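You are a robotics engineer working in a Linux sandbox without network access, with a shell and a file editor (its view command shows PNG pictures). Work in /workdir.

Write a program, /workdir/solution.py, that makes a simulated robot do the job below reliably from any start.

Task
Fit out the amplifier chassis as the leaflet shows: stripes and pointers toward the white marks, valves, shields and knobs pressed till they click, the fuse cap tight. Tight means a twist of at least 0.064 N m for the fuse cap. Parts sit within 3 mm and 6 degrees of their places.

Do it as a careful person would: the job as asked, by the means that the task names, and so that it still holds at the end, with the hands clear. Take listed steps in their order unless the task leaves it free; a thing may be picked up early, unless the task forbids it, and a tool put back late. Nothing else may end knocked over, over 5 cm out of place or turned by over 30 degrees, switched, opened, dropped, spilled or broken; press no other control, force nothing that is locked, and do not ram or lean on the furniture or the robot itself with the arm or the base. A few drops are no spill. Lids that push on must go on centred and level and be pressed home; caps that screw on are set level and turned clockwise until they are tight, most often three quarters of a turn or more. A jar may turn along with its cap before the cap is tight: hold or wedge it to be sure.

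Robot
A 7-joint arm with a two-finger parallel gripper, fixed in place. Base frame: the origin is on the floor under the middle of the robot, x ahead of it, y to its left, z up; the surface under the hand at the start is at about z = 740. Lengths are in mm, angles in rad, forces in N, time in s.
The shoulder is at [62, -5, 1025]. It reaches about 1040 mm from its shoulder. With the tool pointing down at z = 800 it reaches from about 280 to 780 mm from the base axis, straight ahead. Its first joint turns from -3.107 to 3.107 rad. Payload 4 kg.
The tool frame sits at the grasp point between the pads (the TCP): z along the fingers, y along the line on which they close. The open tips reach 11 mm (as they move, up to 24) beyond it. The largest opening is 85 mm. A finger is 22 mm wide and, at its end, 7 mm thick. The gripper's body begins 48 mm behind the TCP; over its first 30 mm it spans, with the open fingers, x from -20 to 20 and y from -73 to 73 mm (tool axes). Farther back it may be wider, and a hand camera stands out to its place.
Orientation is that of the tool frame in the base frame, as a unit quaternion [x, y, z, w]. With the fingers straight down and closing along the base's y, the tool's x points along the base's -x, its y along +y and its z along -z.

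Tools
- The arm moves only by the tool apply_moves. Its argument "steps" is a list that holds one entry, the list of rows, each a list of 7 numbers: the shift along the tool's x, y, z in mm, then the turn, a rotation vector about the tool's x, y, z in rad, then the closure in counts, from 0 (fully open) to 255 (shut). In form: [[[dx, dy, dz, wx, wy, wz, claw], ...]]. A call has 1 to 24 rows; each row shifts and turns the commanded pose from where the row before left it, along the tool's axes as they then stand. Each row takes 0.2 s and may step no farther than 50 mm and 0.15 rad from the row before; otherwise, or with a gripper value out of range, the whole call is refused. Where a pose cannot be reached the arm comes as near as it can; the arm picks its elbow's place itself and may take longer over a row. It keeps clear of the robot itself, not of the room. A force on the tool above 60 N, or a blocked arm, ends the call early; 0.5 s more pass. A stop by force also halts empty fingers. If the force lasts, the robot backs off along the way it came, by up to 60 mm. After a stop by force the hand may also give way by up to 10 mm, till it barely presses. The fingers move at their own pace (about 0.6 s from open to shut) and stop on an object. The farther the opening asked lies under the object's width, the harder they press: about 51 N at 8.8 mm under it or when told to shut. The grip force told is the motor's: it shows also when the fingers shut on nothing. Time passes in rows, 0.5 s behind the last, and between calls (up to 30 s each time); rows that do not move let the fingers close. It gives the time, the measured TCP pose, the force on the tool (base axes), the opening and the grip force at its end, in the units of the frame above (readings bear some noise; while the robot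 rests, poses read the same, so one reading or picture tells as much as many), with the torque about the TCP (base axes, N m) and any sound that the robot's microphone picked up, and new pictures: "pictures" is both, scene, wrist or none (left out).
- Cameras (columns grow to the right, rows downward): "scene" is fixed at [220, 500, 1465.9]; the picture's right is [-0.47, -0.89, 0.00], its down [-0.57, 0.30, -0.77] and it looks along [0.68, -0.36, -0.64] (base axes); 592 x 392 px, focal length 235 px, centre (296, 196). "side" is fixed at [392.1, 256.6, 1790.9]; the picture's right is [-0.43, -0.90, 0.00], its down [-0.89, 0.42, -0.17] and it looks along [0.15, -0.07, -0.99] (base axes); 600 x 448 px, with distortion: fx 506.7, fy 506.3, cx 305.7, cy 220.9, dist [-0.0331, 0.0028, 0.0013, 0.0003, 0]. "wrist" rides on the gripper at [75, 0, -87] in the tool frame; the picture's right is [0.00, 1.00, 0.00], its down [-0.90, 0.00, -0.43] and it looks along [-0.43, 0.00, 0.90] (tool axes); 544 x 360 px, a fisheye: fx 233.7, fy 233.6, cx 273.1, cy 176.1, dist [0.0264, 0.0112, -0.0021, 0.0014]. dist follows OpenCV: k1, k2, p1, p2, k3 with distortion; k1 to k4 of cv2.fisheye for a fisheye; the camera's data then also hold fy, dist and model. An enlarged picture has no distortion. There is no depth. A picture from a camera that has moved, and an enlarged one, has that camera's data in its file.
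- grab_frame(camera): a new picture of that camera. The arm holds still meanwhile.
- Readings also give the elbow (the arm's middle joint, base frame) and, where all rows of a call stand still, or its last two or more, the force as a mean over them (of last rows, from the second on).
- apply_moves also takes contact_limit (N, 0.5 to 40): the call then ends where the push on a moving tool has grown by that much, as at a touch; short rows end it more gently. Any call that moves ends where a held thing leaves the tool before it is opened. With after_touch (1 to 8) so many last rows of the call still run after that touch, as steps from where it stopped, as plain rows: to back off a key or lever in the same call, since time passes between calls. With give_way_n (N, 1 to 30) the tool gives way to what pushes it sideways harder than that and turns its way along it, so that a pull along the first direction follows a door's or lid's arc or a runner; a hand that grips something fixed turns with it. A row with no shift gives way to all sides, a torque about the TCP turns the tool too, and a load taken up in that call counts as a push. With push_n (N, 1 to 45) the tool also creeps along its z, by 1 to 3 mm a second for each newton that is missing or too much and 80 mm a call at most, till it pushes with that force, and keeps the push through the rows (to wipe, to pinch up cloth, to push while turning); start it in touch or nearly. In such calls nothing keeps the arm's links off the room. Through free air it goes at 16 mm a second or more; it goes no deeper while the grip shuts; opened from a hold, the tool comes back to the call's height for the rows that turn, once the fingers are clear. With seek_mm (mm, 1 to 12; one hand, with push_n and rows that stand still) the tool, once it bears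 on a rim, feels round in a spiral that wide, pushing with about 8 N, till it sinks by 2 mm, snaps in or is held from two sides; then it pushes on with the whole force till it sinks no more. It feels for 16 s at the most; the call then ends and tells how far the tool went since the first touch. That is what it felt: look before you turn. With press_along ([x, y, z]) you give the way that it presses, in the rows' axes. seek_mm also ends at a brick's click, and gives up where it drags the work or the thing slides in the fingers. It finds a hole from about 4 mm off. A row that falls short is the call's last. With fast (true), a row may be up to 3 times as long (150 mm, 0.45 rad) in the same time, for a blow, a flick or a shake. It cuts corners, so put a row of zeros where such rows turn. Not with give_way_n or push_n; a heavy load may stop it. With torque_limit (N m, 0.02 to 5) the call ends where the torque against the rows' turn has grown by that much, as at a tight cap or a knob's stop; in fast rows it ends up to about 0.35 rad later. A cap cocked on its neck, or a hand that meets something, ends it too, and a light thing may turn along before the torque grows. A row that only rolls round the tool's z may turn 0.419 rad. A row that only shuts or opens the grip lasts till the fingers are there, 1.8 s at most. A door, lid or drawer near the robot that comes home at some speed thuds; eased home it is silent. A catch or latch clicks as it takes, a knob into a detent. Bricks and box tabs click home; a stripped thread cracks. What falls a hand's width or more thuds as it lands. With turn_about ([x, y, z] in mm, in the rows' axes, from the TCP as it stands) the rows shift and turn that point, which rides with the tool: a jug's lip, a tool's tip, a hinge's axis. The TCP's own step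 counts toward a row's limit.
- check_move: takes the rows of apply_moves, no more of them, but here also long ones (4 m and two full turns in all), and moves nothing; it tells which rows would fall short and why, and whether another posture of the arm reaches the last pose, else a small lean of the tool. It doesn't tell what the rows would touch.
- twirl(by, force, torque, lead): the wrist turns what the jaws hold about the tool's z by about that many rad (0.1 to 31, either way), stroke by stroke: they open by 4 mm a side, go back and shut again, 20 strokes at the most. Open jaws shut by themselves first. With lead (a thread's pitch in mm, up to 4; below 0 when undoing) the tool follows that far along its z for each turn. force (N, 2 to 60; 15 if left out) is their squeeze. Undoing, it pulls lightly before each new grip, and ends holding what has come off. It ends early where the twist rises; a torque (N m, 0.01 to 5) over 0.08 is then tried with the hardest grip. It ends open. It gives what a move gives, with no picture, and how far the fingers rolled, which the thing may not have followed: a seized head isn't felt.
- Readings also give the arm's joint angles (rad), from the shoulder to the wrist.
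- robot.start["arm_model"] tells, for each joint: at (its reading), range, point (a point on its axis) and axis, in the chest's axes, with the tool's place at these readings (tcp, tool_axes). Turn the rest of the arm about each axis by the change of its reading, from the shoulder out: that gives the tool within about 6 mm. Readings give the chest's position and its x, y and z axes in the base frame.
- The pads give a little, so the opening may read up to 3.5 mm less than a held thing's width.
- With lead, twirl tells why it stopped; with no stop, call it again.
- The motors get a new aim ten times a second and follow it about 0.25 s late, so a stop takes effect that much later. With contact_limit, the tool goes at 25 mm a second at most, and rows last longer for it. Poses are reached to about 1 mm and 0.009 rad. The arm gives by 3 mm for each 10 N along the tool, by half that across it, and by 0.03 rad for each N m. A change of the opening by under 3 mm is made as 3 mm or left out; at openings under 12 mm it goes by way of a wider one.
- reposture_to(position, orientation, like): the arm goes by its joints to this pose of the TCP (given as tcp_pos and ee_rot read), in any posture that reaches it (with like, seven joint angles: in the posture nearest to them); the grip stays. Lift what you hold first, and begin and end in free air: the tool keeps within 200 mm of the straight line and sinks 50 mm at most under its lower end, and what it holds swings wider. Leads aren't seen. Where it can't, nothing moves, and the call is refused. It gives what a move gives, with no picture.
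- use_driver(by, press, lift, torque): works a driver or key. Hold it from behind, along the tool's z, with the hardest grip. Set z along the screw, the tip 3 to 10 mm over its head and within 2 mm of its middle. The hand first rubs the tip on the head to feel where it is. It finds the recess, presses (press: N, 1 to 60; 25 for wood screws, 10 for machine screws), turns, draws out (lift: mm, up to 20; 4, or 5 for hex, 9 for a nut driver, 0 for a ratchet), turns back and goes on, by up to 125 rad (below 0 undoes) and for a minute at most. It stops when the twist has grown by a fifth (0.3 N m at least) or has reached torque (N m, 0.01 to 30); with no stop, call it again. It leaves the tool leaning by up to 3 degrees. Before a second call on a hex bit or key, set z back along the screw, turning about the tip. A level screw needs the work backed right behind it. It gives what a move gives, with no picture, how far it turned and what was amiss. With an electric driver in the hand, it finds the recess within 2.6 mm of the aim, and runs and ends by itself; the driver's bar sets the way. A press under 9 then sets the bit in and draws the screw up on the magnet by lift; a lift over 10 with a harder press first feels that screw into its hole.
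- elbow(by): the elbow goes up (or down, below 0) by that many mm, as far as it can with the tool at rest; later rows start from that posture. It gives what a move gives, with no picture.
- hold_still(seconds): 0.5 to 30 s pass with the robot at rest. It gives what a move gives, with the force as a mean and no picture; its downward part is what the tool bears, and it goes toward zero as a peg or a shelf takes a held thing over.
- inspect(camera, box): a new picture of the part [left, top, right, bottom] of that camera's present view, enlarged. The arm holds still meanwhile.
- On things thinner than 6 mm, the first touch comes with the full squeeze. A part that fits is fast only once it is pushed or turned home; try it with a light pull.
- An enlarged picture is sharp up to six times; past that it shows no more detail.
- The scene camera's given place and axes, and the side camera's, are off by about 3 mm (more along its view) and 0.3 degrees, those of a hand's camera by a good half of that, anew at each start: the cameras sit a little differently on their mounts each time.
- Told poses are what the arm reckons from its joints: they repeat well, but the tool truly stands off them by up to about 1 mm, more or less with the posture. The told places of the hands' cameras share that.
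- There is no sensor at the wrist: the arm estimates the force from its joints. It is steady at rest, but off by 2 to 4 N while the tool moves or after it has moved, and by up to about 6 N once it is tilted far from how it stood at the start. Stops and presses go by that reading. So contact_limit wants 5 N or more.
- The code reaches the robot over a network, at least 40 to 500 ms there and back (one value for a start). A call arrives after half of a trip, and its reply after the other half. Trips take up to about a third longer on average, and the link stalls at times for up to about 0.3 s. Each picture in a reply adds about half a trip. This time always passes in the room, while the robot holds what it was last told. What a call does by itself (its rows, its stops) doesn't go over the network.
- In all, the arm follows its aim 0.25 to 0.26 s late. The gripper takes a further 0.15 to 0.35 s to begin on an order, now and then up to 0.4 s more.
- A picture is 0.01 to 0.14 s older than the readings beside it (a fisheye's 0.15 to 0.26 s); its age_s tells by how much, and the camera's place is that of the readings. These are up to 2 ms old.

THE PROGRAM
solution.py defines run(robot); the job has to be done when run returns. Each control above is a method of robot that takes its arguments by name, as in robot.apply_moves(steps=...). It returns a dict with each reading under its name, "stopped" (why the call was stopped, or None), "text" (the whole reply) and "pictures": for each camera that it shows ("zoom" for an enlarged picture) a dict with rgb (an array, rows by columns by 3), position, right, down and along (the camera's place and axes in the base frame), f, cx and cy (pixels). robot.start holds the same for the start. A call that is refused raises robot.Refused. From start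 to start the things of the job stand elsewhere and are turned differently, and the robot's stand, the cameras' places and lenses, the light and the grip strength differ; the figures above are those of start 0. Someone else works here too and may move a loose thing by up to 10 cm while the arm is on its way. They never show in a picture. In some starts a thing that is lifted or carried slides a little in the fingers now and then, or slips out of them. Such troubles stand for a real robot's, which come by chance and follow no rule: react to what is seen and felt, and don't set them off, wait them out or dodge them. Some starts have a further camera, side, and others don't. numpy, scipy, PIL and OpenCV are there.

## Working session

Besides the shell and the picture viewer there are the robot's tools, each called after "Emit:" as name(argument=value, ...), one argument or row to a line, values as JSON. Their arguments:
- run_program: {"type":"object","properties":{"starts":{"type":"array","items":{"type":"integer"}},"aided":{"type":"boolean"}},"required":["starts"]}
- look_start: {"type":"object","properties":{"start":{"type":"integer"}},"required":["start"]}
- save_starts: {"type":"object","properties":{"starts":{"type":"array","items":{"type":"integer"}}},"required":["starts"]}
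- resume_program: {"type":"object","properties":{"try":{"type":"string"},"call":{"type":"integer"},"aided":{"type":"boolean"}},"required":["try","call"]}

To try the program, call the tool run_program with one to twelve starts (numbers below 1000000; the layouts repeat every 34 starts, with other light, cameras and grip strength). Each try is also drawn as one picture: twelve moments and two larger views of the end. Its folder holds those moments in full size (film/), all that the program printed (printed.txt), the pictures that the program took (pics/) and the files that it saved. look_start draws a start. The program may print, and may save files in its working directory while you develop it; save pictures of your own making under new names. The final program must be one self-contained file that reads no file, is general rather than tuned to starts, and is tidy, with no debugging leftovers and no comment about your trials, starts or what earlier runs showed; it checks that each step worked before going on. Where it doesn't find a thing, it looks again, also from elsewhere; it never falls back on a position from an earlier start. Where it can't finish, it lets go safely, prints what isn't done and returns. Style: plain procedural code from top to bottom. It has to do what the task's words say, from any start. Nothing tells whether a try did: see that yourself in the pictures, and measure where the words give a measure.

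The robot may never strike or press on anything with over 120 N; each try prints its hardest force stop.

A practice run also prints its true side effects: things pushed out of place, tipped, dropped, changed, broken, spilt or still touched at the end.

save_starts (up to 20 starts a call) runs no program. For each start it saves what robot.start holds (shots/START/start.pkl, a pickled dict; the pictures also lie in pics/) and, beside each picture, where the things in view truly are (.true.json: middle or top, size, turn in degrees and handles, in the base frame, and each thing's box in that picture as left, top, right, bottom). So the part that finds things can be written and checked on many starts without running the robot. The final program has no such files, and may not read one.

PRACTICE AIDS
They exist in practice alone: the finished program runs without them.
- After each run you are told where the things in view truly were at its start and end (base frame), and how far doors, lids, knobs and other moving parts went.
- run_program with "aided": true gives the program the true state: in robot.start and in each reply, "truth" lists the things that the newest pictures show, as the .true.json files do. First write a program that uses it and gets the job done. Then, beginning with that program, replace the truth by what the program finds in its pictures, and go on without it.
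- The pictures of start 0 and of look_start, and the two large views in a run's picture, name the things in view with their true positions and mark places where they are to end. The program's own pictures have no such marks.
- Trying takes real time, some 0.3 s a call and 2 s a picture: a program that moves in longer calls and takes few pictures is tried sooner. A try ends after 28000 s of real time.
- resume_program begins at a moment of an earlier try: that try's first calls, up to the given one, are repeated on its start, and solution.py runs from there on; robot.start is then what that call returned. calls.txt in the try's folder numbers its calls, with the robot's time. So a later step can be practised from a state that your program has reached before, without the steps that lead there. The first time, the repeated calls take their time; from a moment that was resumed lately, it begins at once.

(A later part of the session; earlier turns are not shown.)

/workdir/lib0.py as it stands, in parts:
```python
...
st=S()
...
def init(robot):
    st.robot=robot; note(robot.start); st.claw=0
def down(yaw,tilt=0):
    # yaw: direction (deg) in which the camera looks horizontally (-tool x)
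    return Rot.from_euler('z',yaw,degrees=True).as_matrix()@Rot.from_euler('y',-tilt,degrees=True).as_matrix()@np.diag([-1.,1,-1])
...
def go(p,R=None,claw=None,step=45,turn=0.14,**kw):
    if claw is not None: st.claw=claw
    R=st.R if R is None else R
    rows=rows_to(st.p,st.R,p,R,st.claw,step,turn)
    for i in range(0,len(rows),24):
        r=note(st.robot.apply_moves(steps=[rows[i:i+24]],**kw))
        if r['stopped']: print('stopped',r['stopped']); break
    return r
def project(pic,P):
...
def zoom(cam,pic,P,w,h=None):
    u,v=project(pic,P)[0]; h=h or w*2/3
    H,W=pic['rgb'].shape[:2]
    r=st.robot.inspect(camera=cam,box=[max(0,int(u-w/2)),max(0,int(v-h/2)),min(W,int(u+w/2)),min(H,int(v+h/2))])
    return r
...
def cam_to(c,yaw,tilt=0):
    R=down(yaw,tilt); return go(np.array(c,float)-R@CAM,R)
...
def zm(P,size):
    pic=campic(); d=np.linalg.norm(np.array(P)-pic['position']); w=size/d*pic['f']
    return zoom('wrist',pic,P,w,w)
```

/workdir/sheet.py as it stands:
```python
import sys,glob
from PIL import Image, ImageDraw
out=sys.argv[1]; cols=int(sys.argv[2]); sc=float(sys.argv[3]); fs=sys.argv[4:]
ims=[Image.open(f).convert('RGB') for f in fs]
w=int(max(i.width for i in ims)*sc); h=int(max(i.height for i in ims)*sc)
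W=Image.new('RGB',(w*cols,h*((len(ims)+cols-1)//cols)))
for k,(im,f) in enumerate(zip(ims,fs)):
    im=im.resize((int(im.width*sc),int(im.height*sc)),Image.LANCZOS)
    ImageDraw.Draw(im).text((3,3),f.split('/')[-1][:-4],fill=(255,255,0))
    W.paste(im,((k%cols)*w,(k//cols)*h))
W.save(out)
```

View /workdir/tmp/a.png

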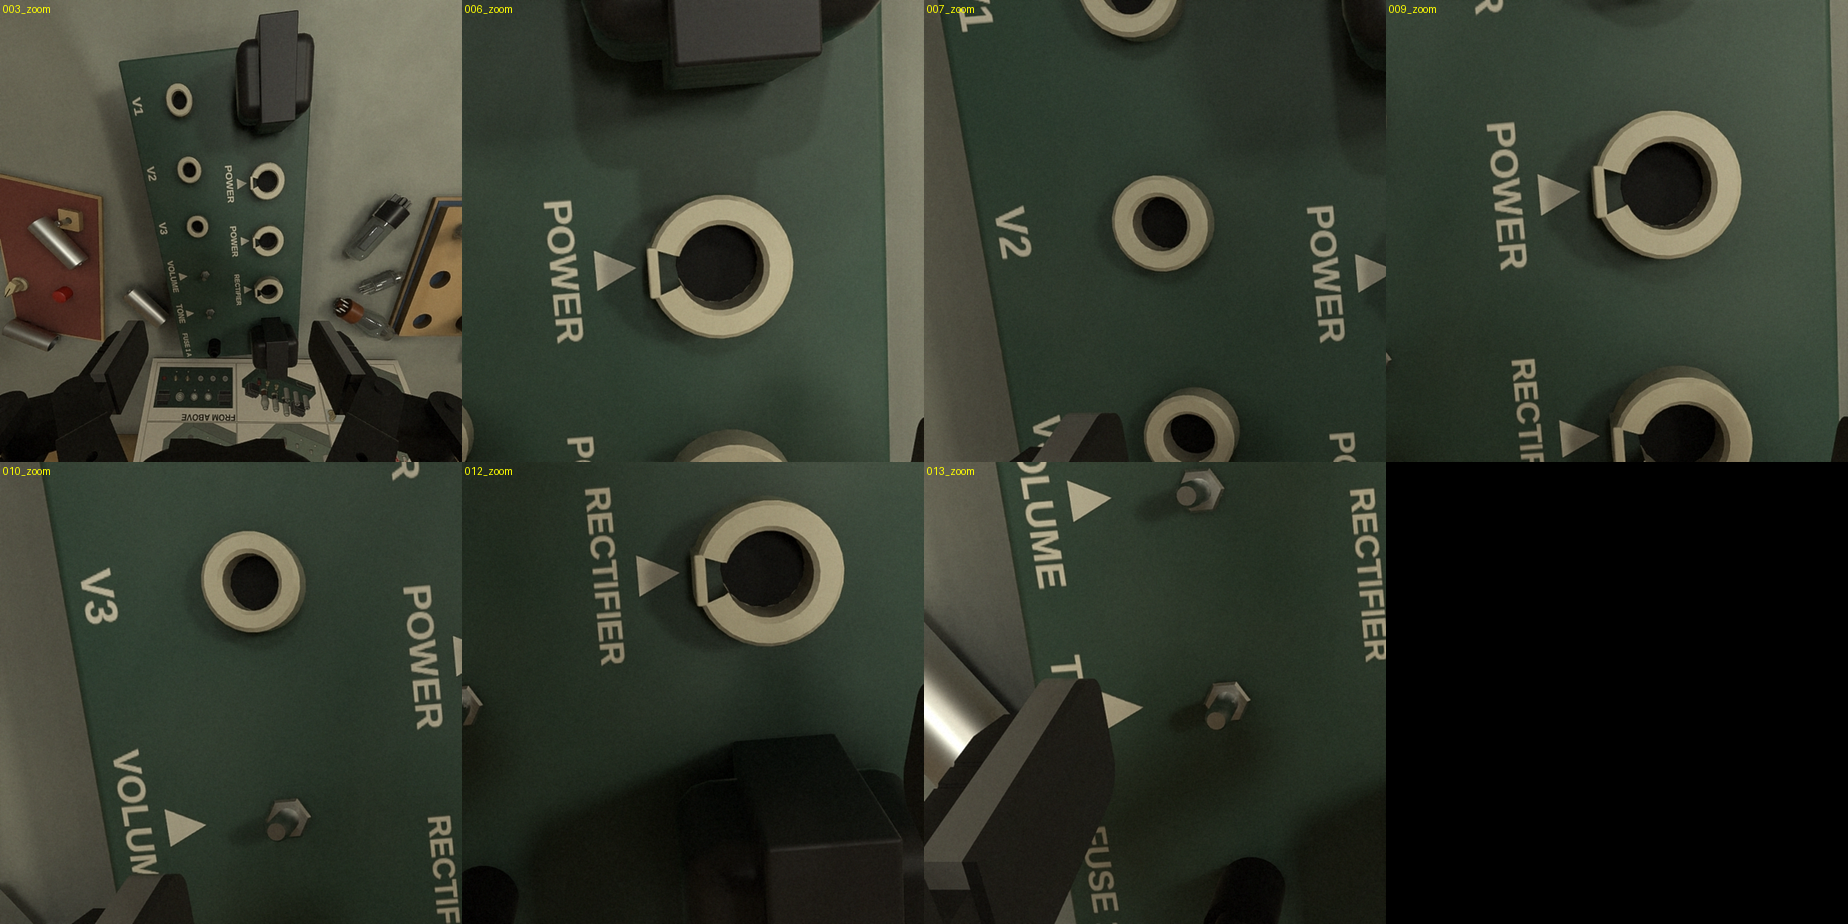

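View /workdir/tmp/b.png

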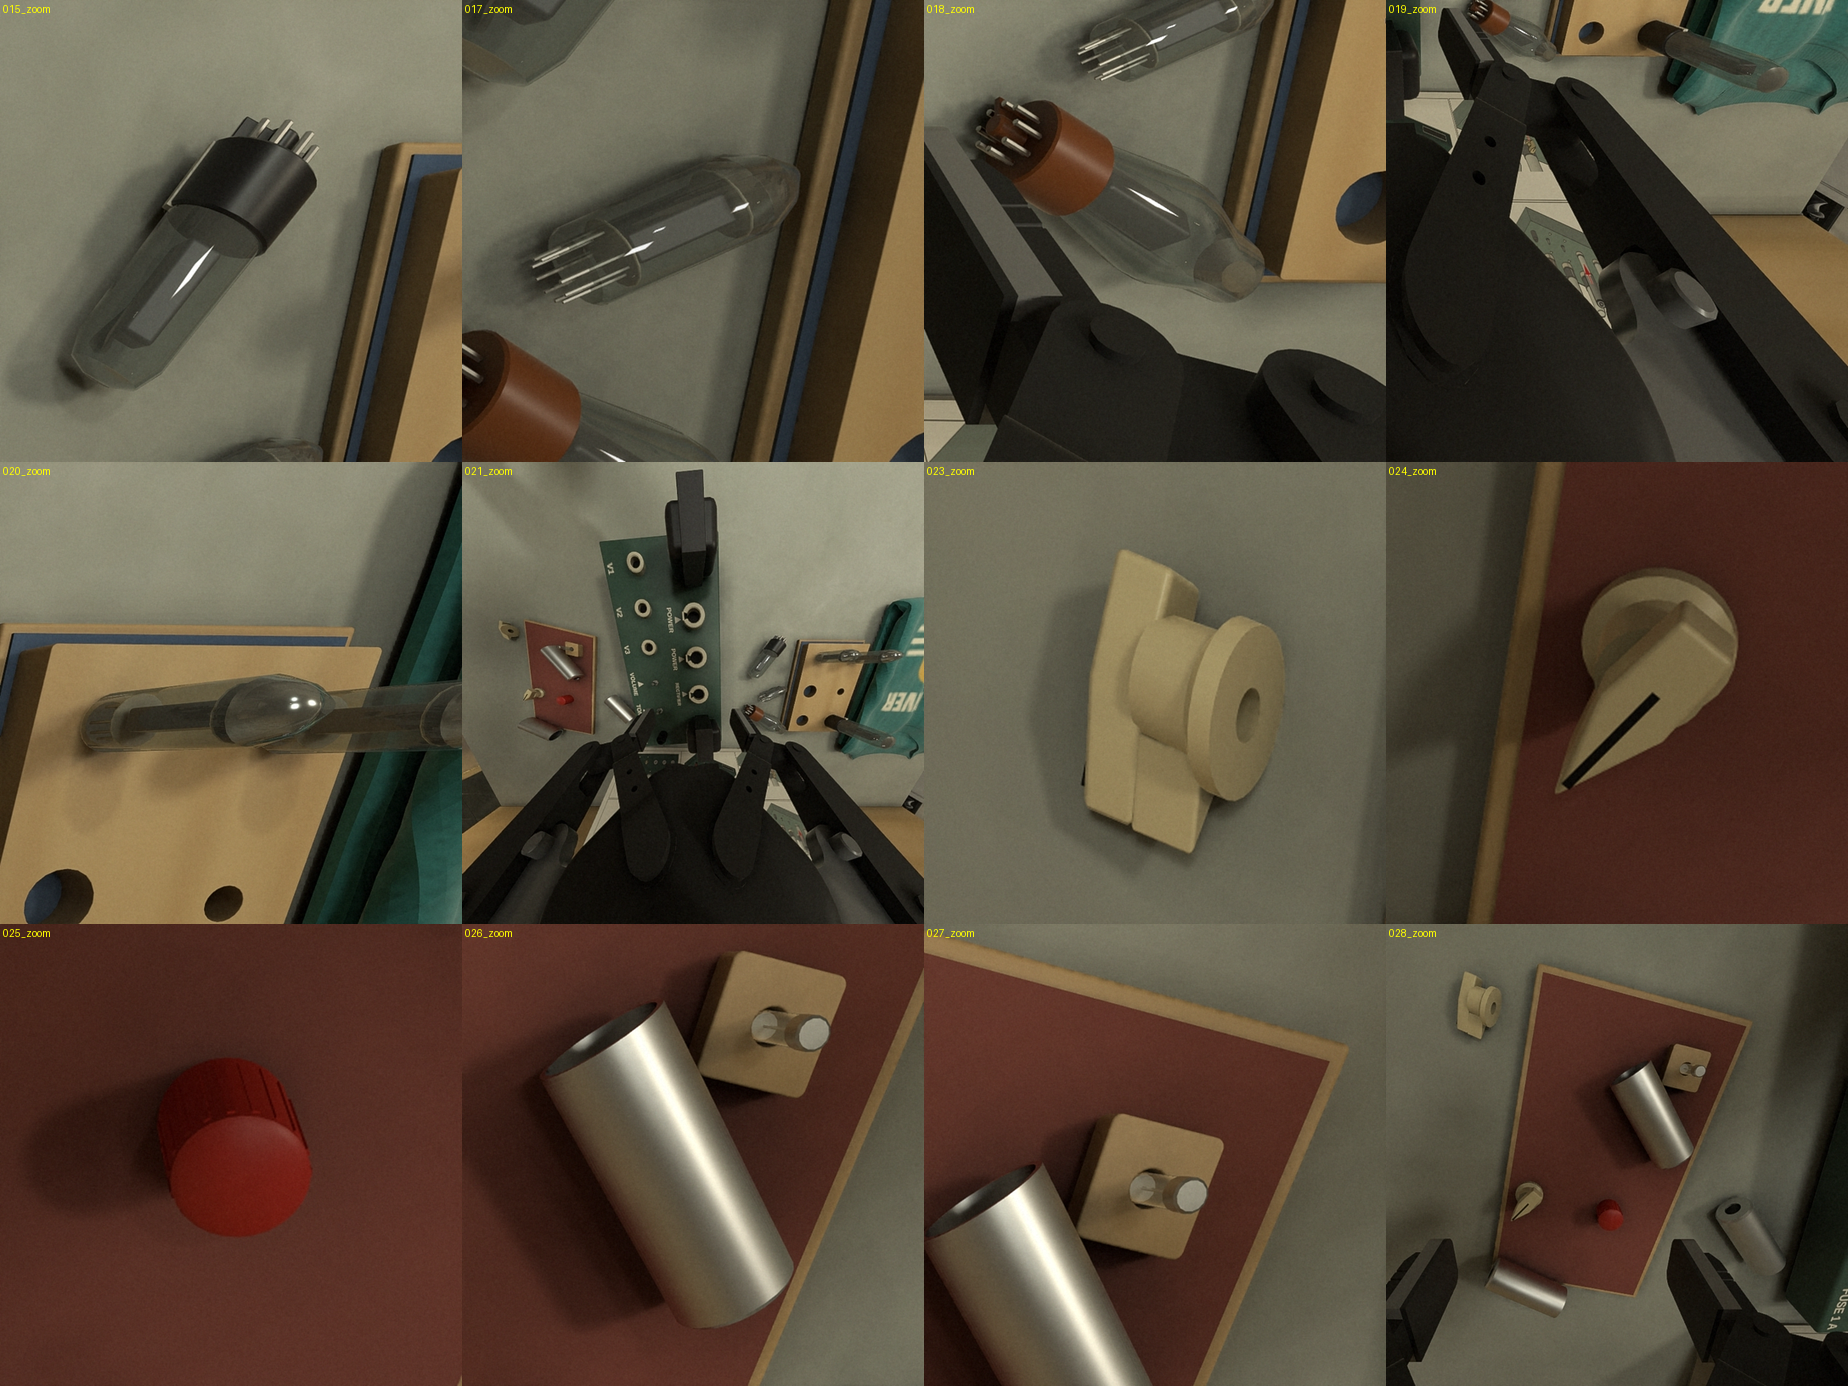

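```bash
cd /workdir; cat > body.py <<'EOF'
def run(robot):
    init(robot)
    side=robot.start['pictures']['side']
    log=[]
    def shot(P,size,cam='side'):
        pic=robot.start['pictures'][cam]
        d=np.linalg.norm(np.array(P)-pic['position']); w=size/d*pic['f']
        r=zoom(cam,pic,P,w,w); log.append((st.r,r['pictures']['zoom']))
    go([560,100,1150],down(0))
    go([600,230,1200],down(20,80))
    print(st.r['text'])
    for c in (0,130,190,255):
        go(st.p,claw=c); go(st.p,claw=c); print(c,st.r['gripper_width'],st.r['grasp_force'])
        shot(st.p-st.R[:,2]*60,220)
    shot(st.p-st.R[:,2]*200,520)
    R=st.R@Rot.from_euler('z',90,degrees=True).as_matrix()
    go(st.p,R,claw=130); print(st.r['joint angles'])
    shot(st.p-st.R[:,2]*70+st.R[:,0]*30,240)
    shot(st.p-st.R[:,2]*200,520)
    pickle.dump(log,open('log.pkl','wb'))
EOF
cat lib0.py body.py > solution.py
```

```text
(no output)
```

Emit:
run_program(
  starts=[0],
)

```text
start 0: the program ran to its end; ended at 25 s after 18 calls; force stops 0; side effects: none; picture: runs/007_start0/film.png
truly, at the start (base frame, mm): amplifier chassis middle [658.0, 188.0, 789.0], turned -92.0 degrees; power valve middle [660.0, 442.0, 793.0], turned -90.0 degrees; power valve middle [617.0, 375.0, 755.0], turned -94.0 degrees; rectifier valve middle [728.0, 442.0, 800.0], turned -90.0 degrees; preamp valve middle [660.0, 508.0, 783.0], turned -90.0 degrees; valve shield middle [621.0, -39.0, 761.0], turned 109.0 degrees; preamp valve middle [670.0, 382.0, 764.0], turned -110.0 degrees; valve shield middle [540.0, -104.0, 760.0], turned 180.0 degrees; preamp valve middle [592.0, 442.0, 783.0], turned -90.0 degrees; valve shield middle [757.0, -40.0, 761.0], turned 18.0 degrees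; pointer knob middle [531.0, -153.0, 752.0], turned -123.0 degrees; pointer knob middle [654.0, -165.0, 752.0], turned -23.0 degrees; fuse cap middle [747.0, -162.0, 749.0], turned 66.0 degrees; shield board middle [660.0, -85.0, 749.0], turned -90.0 degrees
truly, at the end (base frame, mm): amplifier chassis middle [658.0, 188.0, 789.0], turned -92.0 degrees; power valve middle [660.0, 442.0, 793.0], turned -90.0 degrees; power valve middle [617.0, 375.0, 755.0], turned -94.0 degrees; rectifier valve middle [728.0, 442.0, 800.0], turned -90.0 degrees; preamp valve middle [660.0, 508.0, 783.0], turned -90.0 degrees; valve shield middle [621.0, -39.0, 761.0], turned 109.0 degrees; preamp valve middle [670.0, 382.0, 764.0], turned -110.0 degrees; valve shield middle [540.0, -104.0, 760.0], turned 180.0 degrees; preamp valve middle [592.0, 442.0, 783.0], turned -90.0 degrees; valve shield middle [757.0, -40.0, 761.0], turned 18.0 degrees; pointer knob middle [531.0, -153.0, 752.0], turned -123.0 degrees; pointer knob middle [654.0, -165.0, 752.0], turned -23.0 degrees; fuse cap middle [747.0, -162.0, 749.0], turned 66.0 degrees
time_s: 5.5
tcp_pos: [600.7, 229.4, 1199.7]
ee_rot: [-0.133, 0.754, 0.113, 0.633]
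ft_force: [-0.2, -1.4, -2.2]
ft_torque: [0.18, -0.31, -0.19]
gripper_width: 85.1
grasp_force: 0.1
joint angles: [2.594, -0.108, 2.131, 2.169, -0.257, -0.506, -2.847]
elbow: [102.1, -7.9, 1444.1]
joints allow a turn about the tool's z of: [2.094, -6.109]
chest position: [0.0, -0.0, 1024.6]
chest axes: [[1.0, 0.0, 0.0], [0.0, 1.0, 0.0], [0.0, 0.0, 1.0]]
0 85.1 0.1
130 41.7 0.1
190 21.6 0.1
255 0.0 40.8
[2.599, -1.075, 1.105, 2.168, -0.852, -1.429, -3.06]
```

```bash
cd /workdir; ls runs/007_start0 runs/007_start0/pics; cat > rect.py <<'EOF'
import numpy as np, cv2, pickle, json
from scipy.spatial.transform import Rotation as Rot
from lib0 import project
def loadpic(f):
    d=json.load(open(f.replace('.png','.json'))); d={k:(np.array(v) if isinstance(v,list) else v) for k,v in d.items()}
    d['rgb']=cv2.imread(f)[:,:,::-1].copy(); return d
def rectify(pic,O,U,V,ur,vr,res,grid=10,gain=1.0):
    us=np.arange(ur[0],ur[1],res); vs=np.arange(vr[0],vr[1],res)
    uu,vv=np.meshgrid(us,vs); P=np.array(O)+uu[...,None]*np.array(U)+vv[...,None]*np.array(V)
    q=project(pic,P.reshape(-1,3)).reshape(*uu.shape,2).astype(np.float32)
    im=cv2.remap(pic['rgb'],q[...,0],q[...,1],cv2.INTER_LINEAR)
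    im=(255*np.clip(im/255.*gain,0,1)**0.7).astype(np.uint8)
    if grid:
        ov=im.copy()
        for u in np.arange(np.ceil(ur[0]/grid)*grid,ur[1],grid):
            x=int(round((u-ur[0])/res)); cv2.line(ov,(x,0),(x,im.shape[0]),(0,255,255) if u else (255,0,0),1)
        for v in np.arange(np.ceil(vr[0]/grid)*grid,vr[1],grid):
            y=int(round((v-vr[0])/res)); cv2.line(ov,(0,y),(im.shape[1],y),(0,255,255) if v else (255,0,0),1)
        im=cv2.addWeighted(im,0.75,ov,0.25,0)
        for u in np.arange(np.ceil(ur[0]/grid/2)*grid*2,ur[1],grid*2): cv2.putText(im,'%d'%u,(int((u-ur[0])/res)-8,10),0,0.35,(255,255,0),1)
        for v in np.arange(np.ceil(vr[0]/grid/2)*grid*2,vr[1],grid*2): cv2.putText(im,'%d'%v,(0,int((v-vr[0])/res)+4),0,0.35,(255,255,0),1)
    return im
def tile(ims,cols,out):
    h=max(i.shape[0] for i in ims); w=max(i.shape[1] for i in ims); rows=(len(ims)+cols-1)//cols
    W=np.zeros((h*rows,w*cols,3),np.uint8)
    for k,i in enumerate(ims): W[k//cols*h:k//cols*h+i.shape[0],k%cols*w:k%cols*w+i.shape[1]]=i
    cv2.imwrite(out,W[:,:,::-1])
EOF
python3 - <<'EOF'
from rect import *
log=pickle.load(open('runs/007_start0/log.pkl','rb'))
ims=[]
for i,(r,pic) in enumerate(log):
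    p=np.array(r['tcp_pos']);R=Rot.from_quat(r['ee_rot']).as_matrix()
    if i in(0,1,3): ims.append(rectify(pic,p,R[:,1],R[:,2],(-90,90),(-170,35),0.33,10,1.6))
    if i==5: ims.append(rectify(pic,p,R[:,0],R[:,2],(-60,120),(-170,35),0.33,10,1.6))
    if i==4: ims.append(rectify(pic,p,R[:,1],R[:,2],(-160,160),(-400,35),0.7,20,1.2))
    if i==6: ims.append(rectify(pic,p,R[:,0],R[:,2],(-160,160),(-400,35),0.7,20,1.2))
tile(ims,3,'tmp/a.png')
EOF
```

```text
runs/007_start0:
calls.txt
film
film.png
log.pkl
pics
printed.txt
solution.py

runs/007_start0/pics:
000_scene.json
000_scene.png
000_side.json
000_side.png
000_wrist.json
000_wrist.png
006_zoom.json
006_zoom.png
010_zoom.json
010_zoom.png
013_zoom.json
013_zoom.png
017_zoom.json
017_zoom.png
018_zoom.json
018_zoom.png
021_zoom.json
021_zoom.png
022_zoom.json
022_zoom.png
```

View /workdir/tmp/a.png

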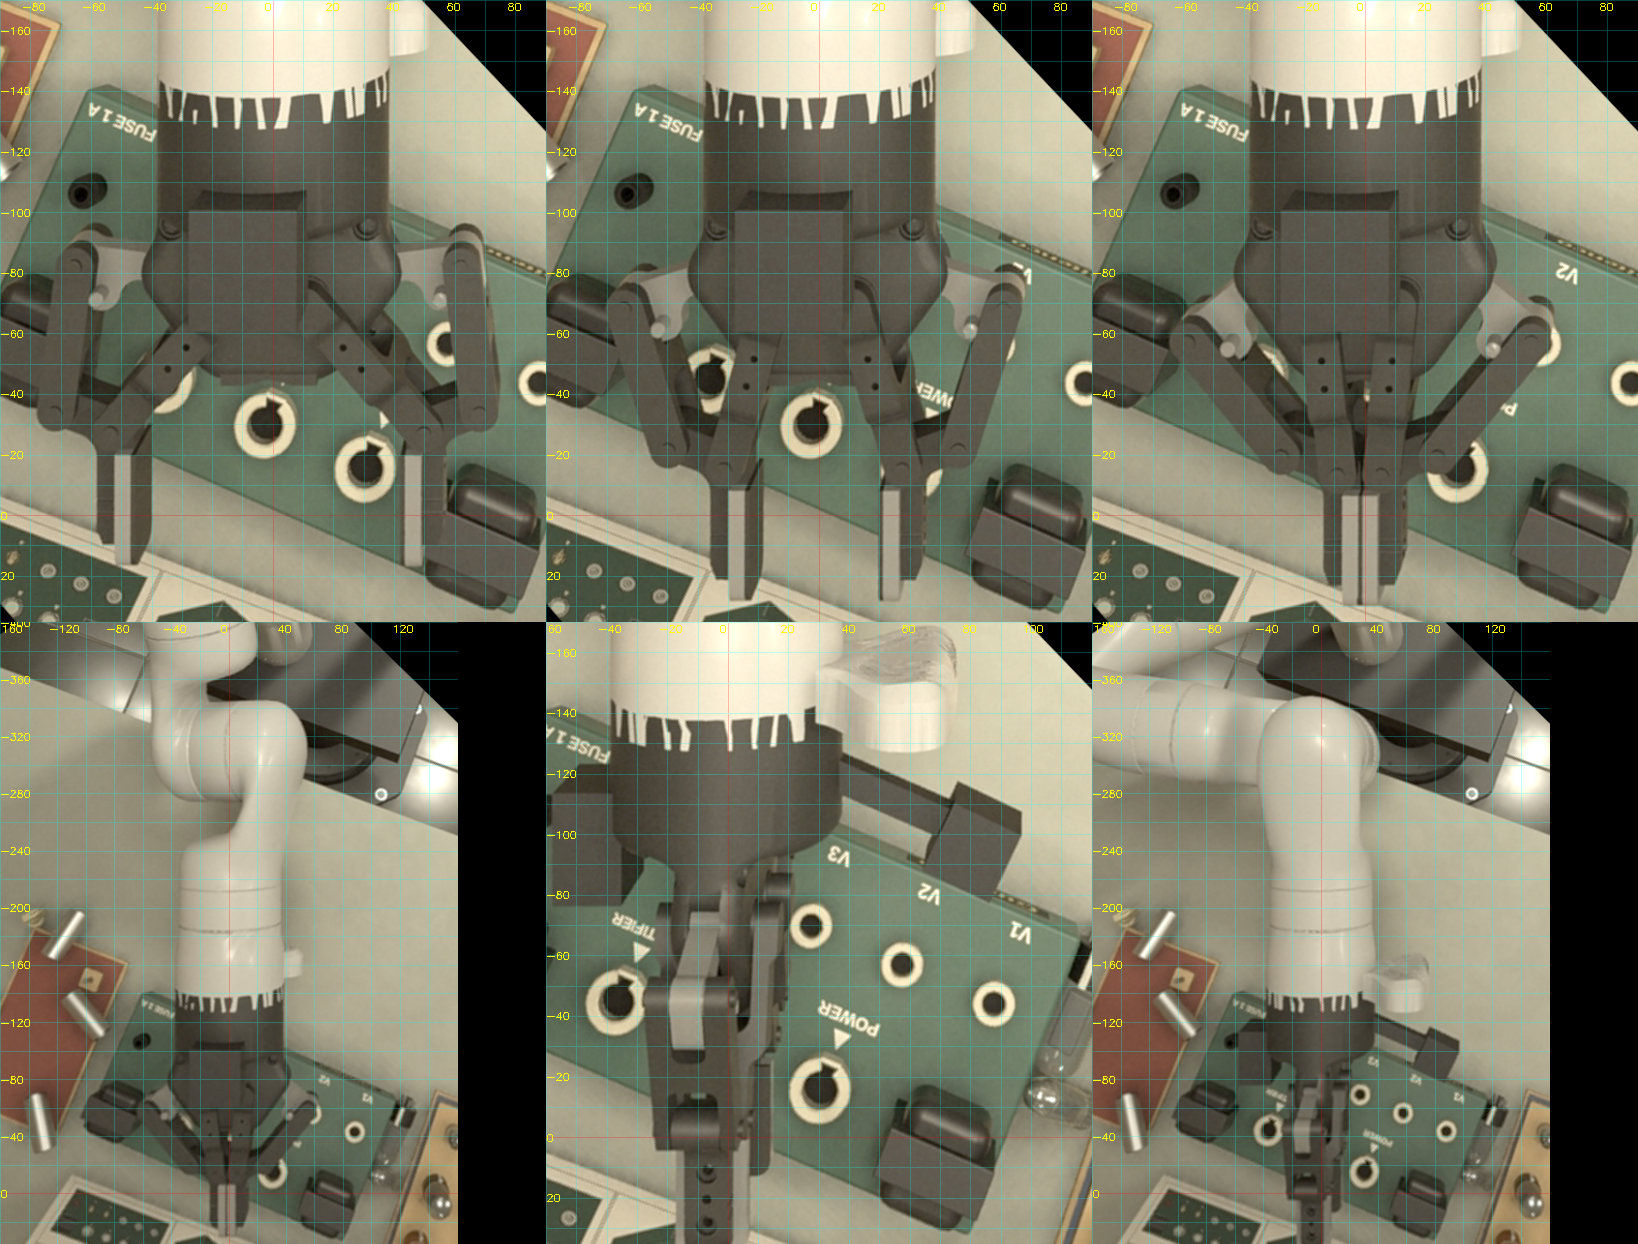

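```bash
cd /workdir
cat > body.py <<'EOF'
def run(robot):
    init(robot)
    log={}
    def shot(name,P,size):
        r=zm(P,size); log[name]=r['pictures']['zoom']
    go([450,-100,1080],down(0))
    for name,P,s in (('power',[543,390,755],120),('preamp',[618,422,750],90),('rect',[677,406,758],130)):
        cam_to([P[0],P[1],1040],20,0); shot(name,P,s)
    cam_to([600,520,1050],20,0); shot('rack',[610,525,760],260)
    cam_to([420,500,990],20,15); shot('rack2',[610,525,780],260); shot('rack3',[542,492,783],90); shot('rack4',[678,558,793],120)
    cam_to([520,205,1150],0,-15); shot('ch0',[552,205,780],400)
    cam_to([470,205,1030],0,-10); shot('ch1',[470,205,780],200)
    cam_to([630,205,1030],0,-10); shot('ch2',[630,205,780],200)
    cam_to([500,-20,1000],90,20); shot('ch3',[470,205,780],200); shot('ch4',[640,205,780],200); shot('holder',[690,175,790],70); shot('shaft',[640,170,790],70); shot('noval',[520,160,790],70)
    cam_to([497,-123,980],0,0); shot('knob1',[497,-123,748],50)
    cam_to([623,-99,980],0,0); shot('knob2',[623,-99,758],50);shot('cap',[634,-35,757],50)
    cam_to([560,-12,1000],0,0); shot('shield',[560,-12,761],90); shot('board',[601,-45,749],270)
    cam_to([400,-60,930],0,20); shot('fuse',[530,5,764],60); shot('knob3',[623,-99,758],50); shot('cap2',[634,-35,757],50); shot('shield2',[656,80,754],90); shot('knob4',[497,-123,748],50)
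    pickle.dump(log,open('log.pkl','wb'))
EOF
cat lib0.py body.py > solution.py
```

```text
(no output)
```

Emit:
run_program(
  starts=[4],
)

```text
start 4: the program ran to its end; ended at 31 s after 39 calls; force stops 0; side effects: none; picture: runs/008_start4/film.png
truly, at the start (base frame, mm): amplifier chassis middle [552.0, 205.0, 789.0], turned 5.0 degrees; power valve middle [543.0, 390.0, 755.0], turned 65.0 degrees; power valve middle [678.0, 558.0, 793.0], turned -90.0 degrees; rectifier valve middle [677.0, 406.0, 758.0], turned 151.0 degrees; preamp valve middle [618.0, 422.0, 750.0], turned -153.0 degrees; valve shield middle [656.0, 80.0, 754.0], turned 129.0 degrees; preamp valve middle [542.0, 558.0, 783.0], turned -90.0 degrees; valve shield middle [702.0, -102.0, 761.0], turned -4.0 degrees; preamp valve middle [542.0, 492.0, 783.0], turned -90.0 degrees; valve shield middle [560.0, -12.0, 761.0], turned 18.0 degrees; pointer knob middle [623.0, -99.0, 758.0], turned 47.0 degrees; pointer knob middle [497.0, -123.0, 748.0], turned -111.0 degrees; fuse cap middle [634.0, -35.0, 757.0], turned -139.0 degrees; shield board middle [601.0, -45.0, 749.0], turned -103.0 degrees
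truly, at the end (base frame, mm): amplifier chassis middle [552.0, 205.0, 789.0], turned 5.0 degrees; cartridge fuse middle [530.0, 5.0, 764.0], turned -103.0 degrees; power valve middle [543.0, 390.0, 755.0], turned 65.0 degrees; power valve middle [678.0, 558.0, 793.0], turned -90.0 degrees; rectifier valve middle [677.0, 406.0, 758.0], turned 151.0 degrees; preamp valve middle [618.0, 422.0, 750.0], turned -153.0 degrees; valve shield middle [656.0, 80.0, 754.0], turned 129.0 degrees; preamp valve middle [542.0, 558.0, 783.0], turned -90.0 degrees; valve shield middle [702.0, -102.0, 761.0], turned -4.0 degrees; preamp valve middle [542.0, 492.0, 783.0], turned -90.0 degrees; valve shield middle [560.0, -12.0, 761.0], turned 18.0 degrees; pointer knob middle [623.0, -99.0, 758.0], turned 47.0 degrees; pointer knob middle [497.0, -123.0, 748.0], turned -111.0 degrees; fuse cap middle [634.0, -35.0, 757.0], turned -139.0 degrees; shield board middle [601.0, -45.0, 749.0], turned -103.0 degrees
```

```bash
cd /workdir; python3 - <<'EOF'
from rect import *
L=pickle.load(open('runs/008_start4/log.pkl','rb'))
def ax(a): a=np.radians(a); return np.array([np.cos(a),np.sin(a),0]),np.array([np.sin(a),-np.cos(a),0])
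ims=[]
for n,P,a in (('power',[543,390,755],-25),('preamp',[618,422,750],117),('rect',[677,406,758],61),('shield',[560,-12,761],18)):
    U,V=ax(a); ims.append(rectify(L[n],P,U,V,(-60,60),(-27,27),0.14,5,1.5))
tile(ims,2,'tmp/a.png')
U,V=ax(5)
ims=[rectify(L[n],[552,205,778],U,V,(-180,180),(-95,95),0.4,10,1.5) for n in ('ch0','ch1','ch2','ch3')]
tile(ims,2,'tmp/b.png')
EOF
```

```text
(no output)
```

View /workdir/tmp/a.png

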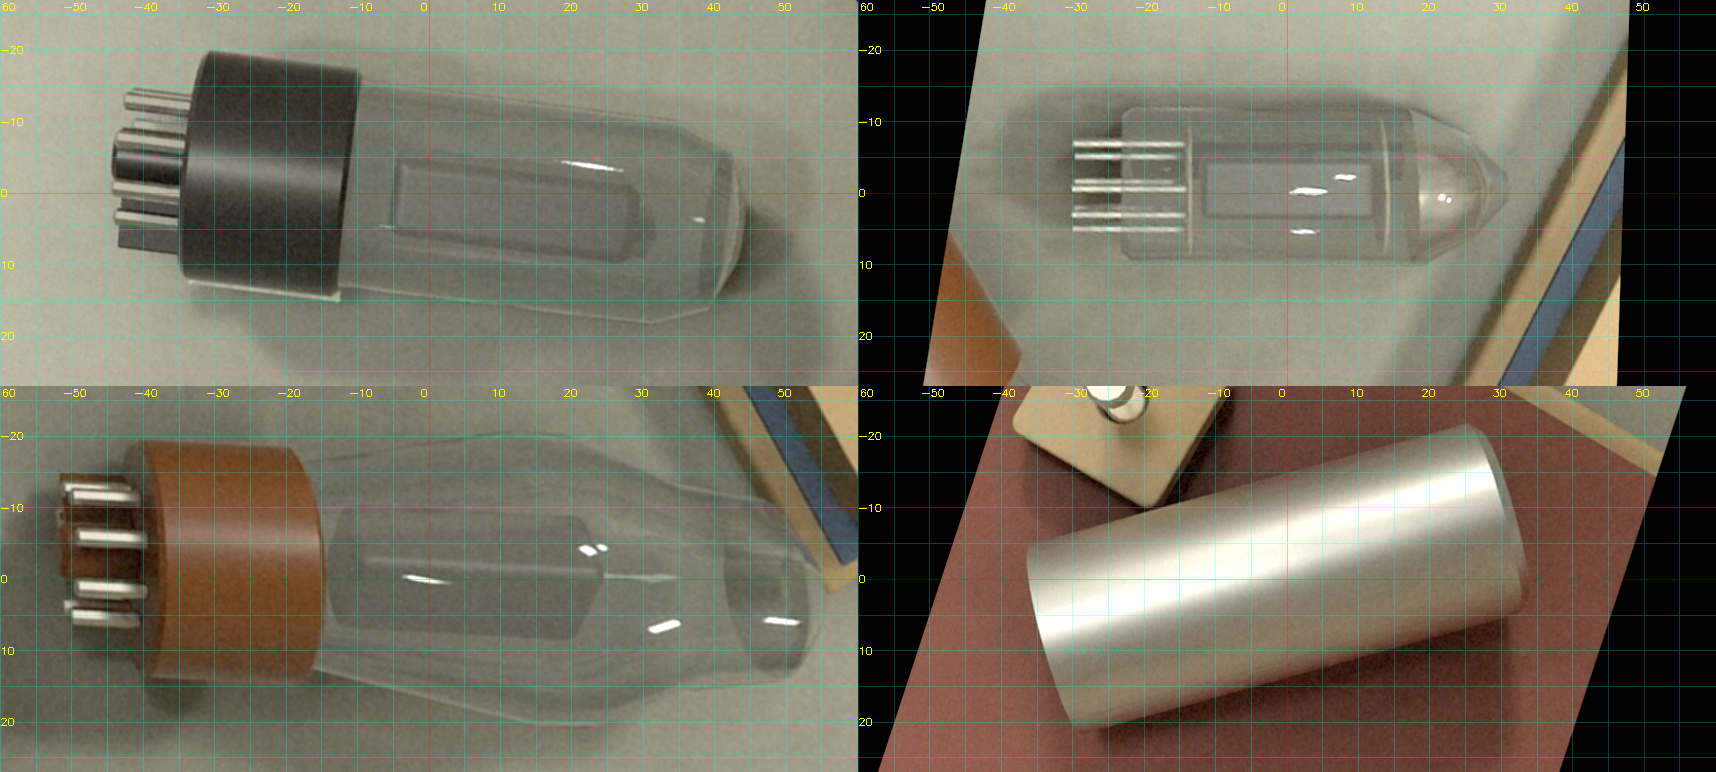

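View /workdir/tmp/b.png

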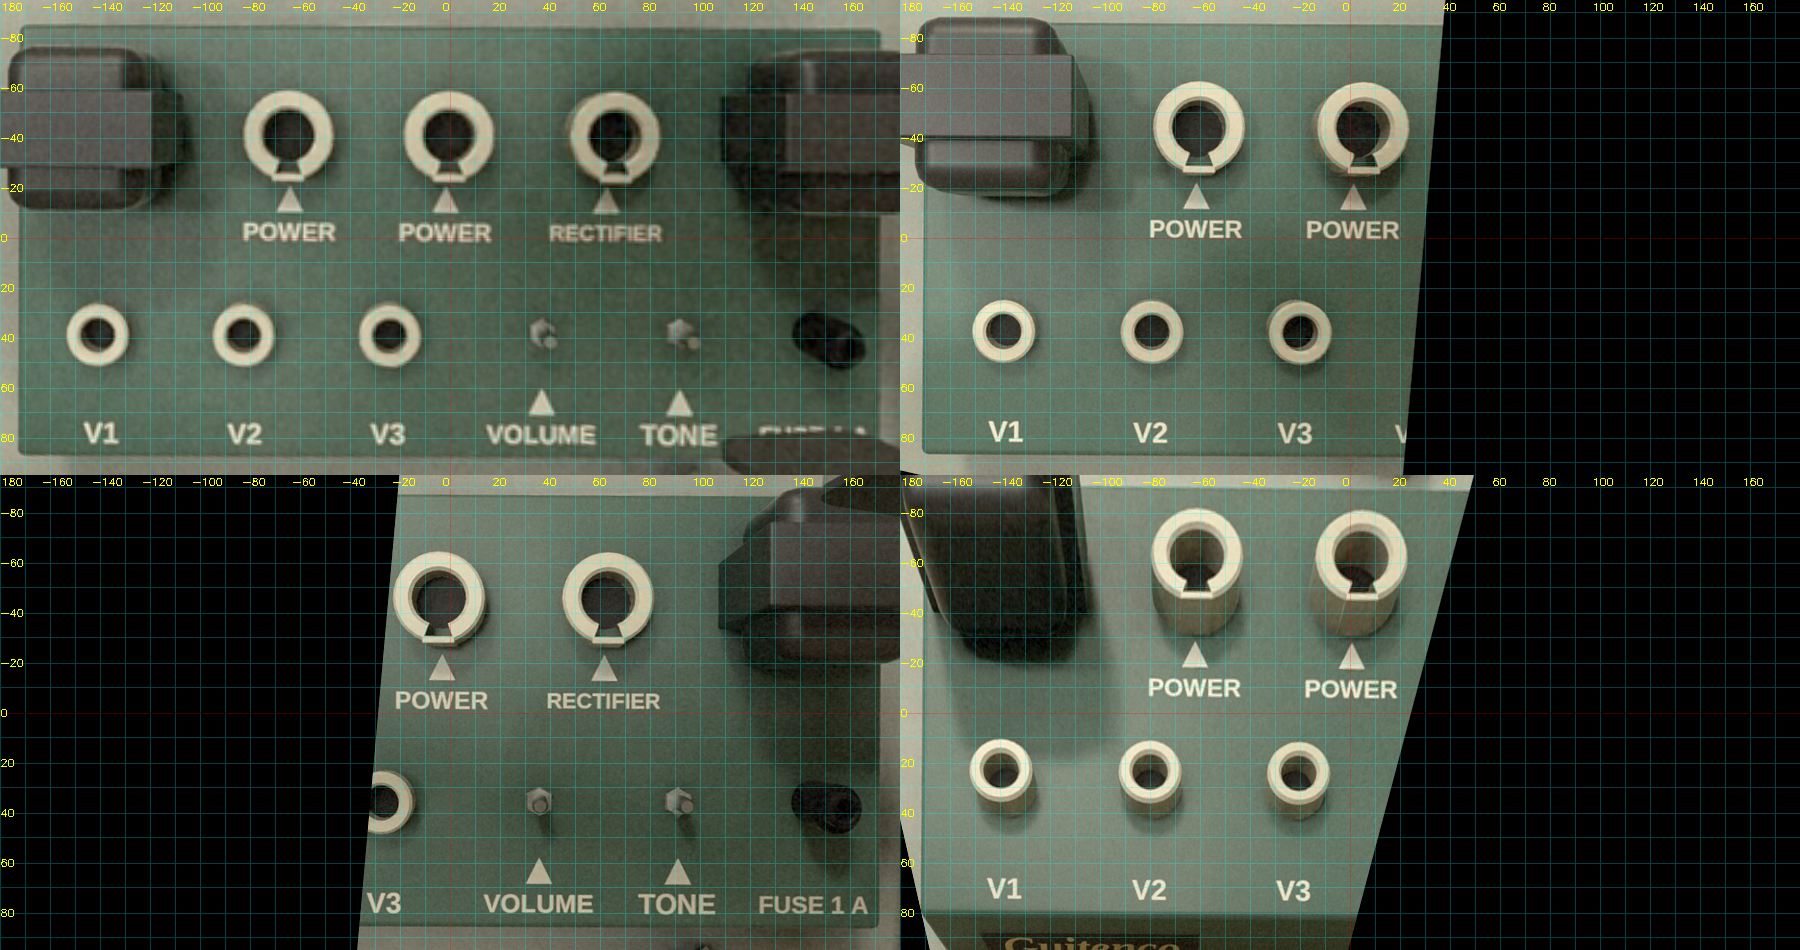

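```bash
cd /workdir
python3 - <<'EOF'
from rect import *
L=pickle.load(open('runs/008_start4/log.pkl','rb'))
def ax(a): a=np.radians(a); return np.array([np.cos(a),np.sin(a),0]),np.array([np.sin(a),-np.cos(a),0])
def face(n,P,h,res,g=5,gain=1.6):
    pic=L[n]; d=np.array(P,float)-pic['position']; d[2]=0; d/=np.linalg.norm(d); U=np.array([d[1],-d[0],0])
    return rectify(pic,P,U,[0,0,-1],(-h,h),(-h,h),res,g,gain)
U,V=ax(5); C=np.array([552,205,780.])
ims=[]
u,v=ax(0)
ims.append(rectify(L['knob1'],[497,-123,748],u,v,(-22,22),(-22,22),0.11,5,1.3))
u,v=ax(47)
ims.append(rectify(L['knob2'],[623,-99,768],u,v,(-22,22),(-22,22),0.11,5,1.3))
ims.append(face('knob3',[623,-99,758],22,.11)); ims.append(face('knob4',[497,-123,748],22,.11))
ims.append(face('cap2',[634,-35,757],22,.11)); ims.append(face('fuse',[530,5,764],22,.11))
ims.append(face('holder',C+145*U+38*V+[0,0,10],33,.165,5,3)); ims.append(face('shaft',C+91*U+38*V+[0,0,10],22,.11,5,2))
ims.append(face('shield2',[656,80,754],44,.22)); ims.append(face('rack4',[678,558,793],55,.275)); ims.append(face('rack3',[542,492,783],44,.22));ims.append(face('ch4',C+137*U-42*V+[0,0,20],66,.33,10,2.5))
tile(ims,4,'tmp/a.png')
u,v=ax(-90); u2,v2=ax(-103)
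tile([rectify(L['rack'],[610,525,760],u,v,(-80,80),(-115,115),0.4,10,1.2),rectify(L['rack2'],[610,525,760],u,v,(-80,80),(-115,115),0.4,10,1.2),rectify(L['board'],[601,-45,748],u2,v2,(-80,80),(-125,125),0.4,10,1.4)],3,'tmp/b.png')
EOF
```

```text
(no output)
```

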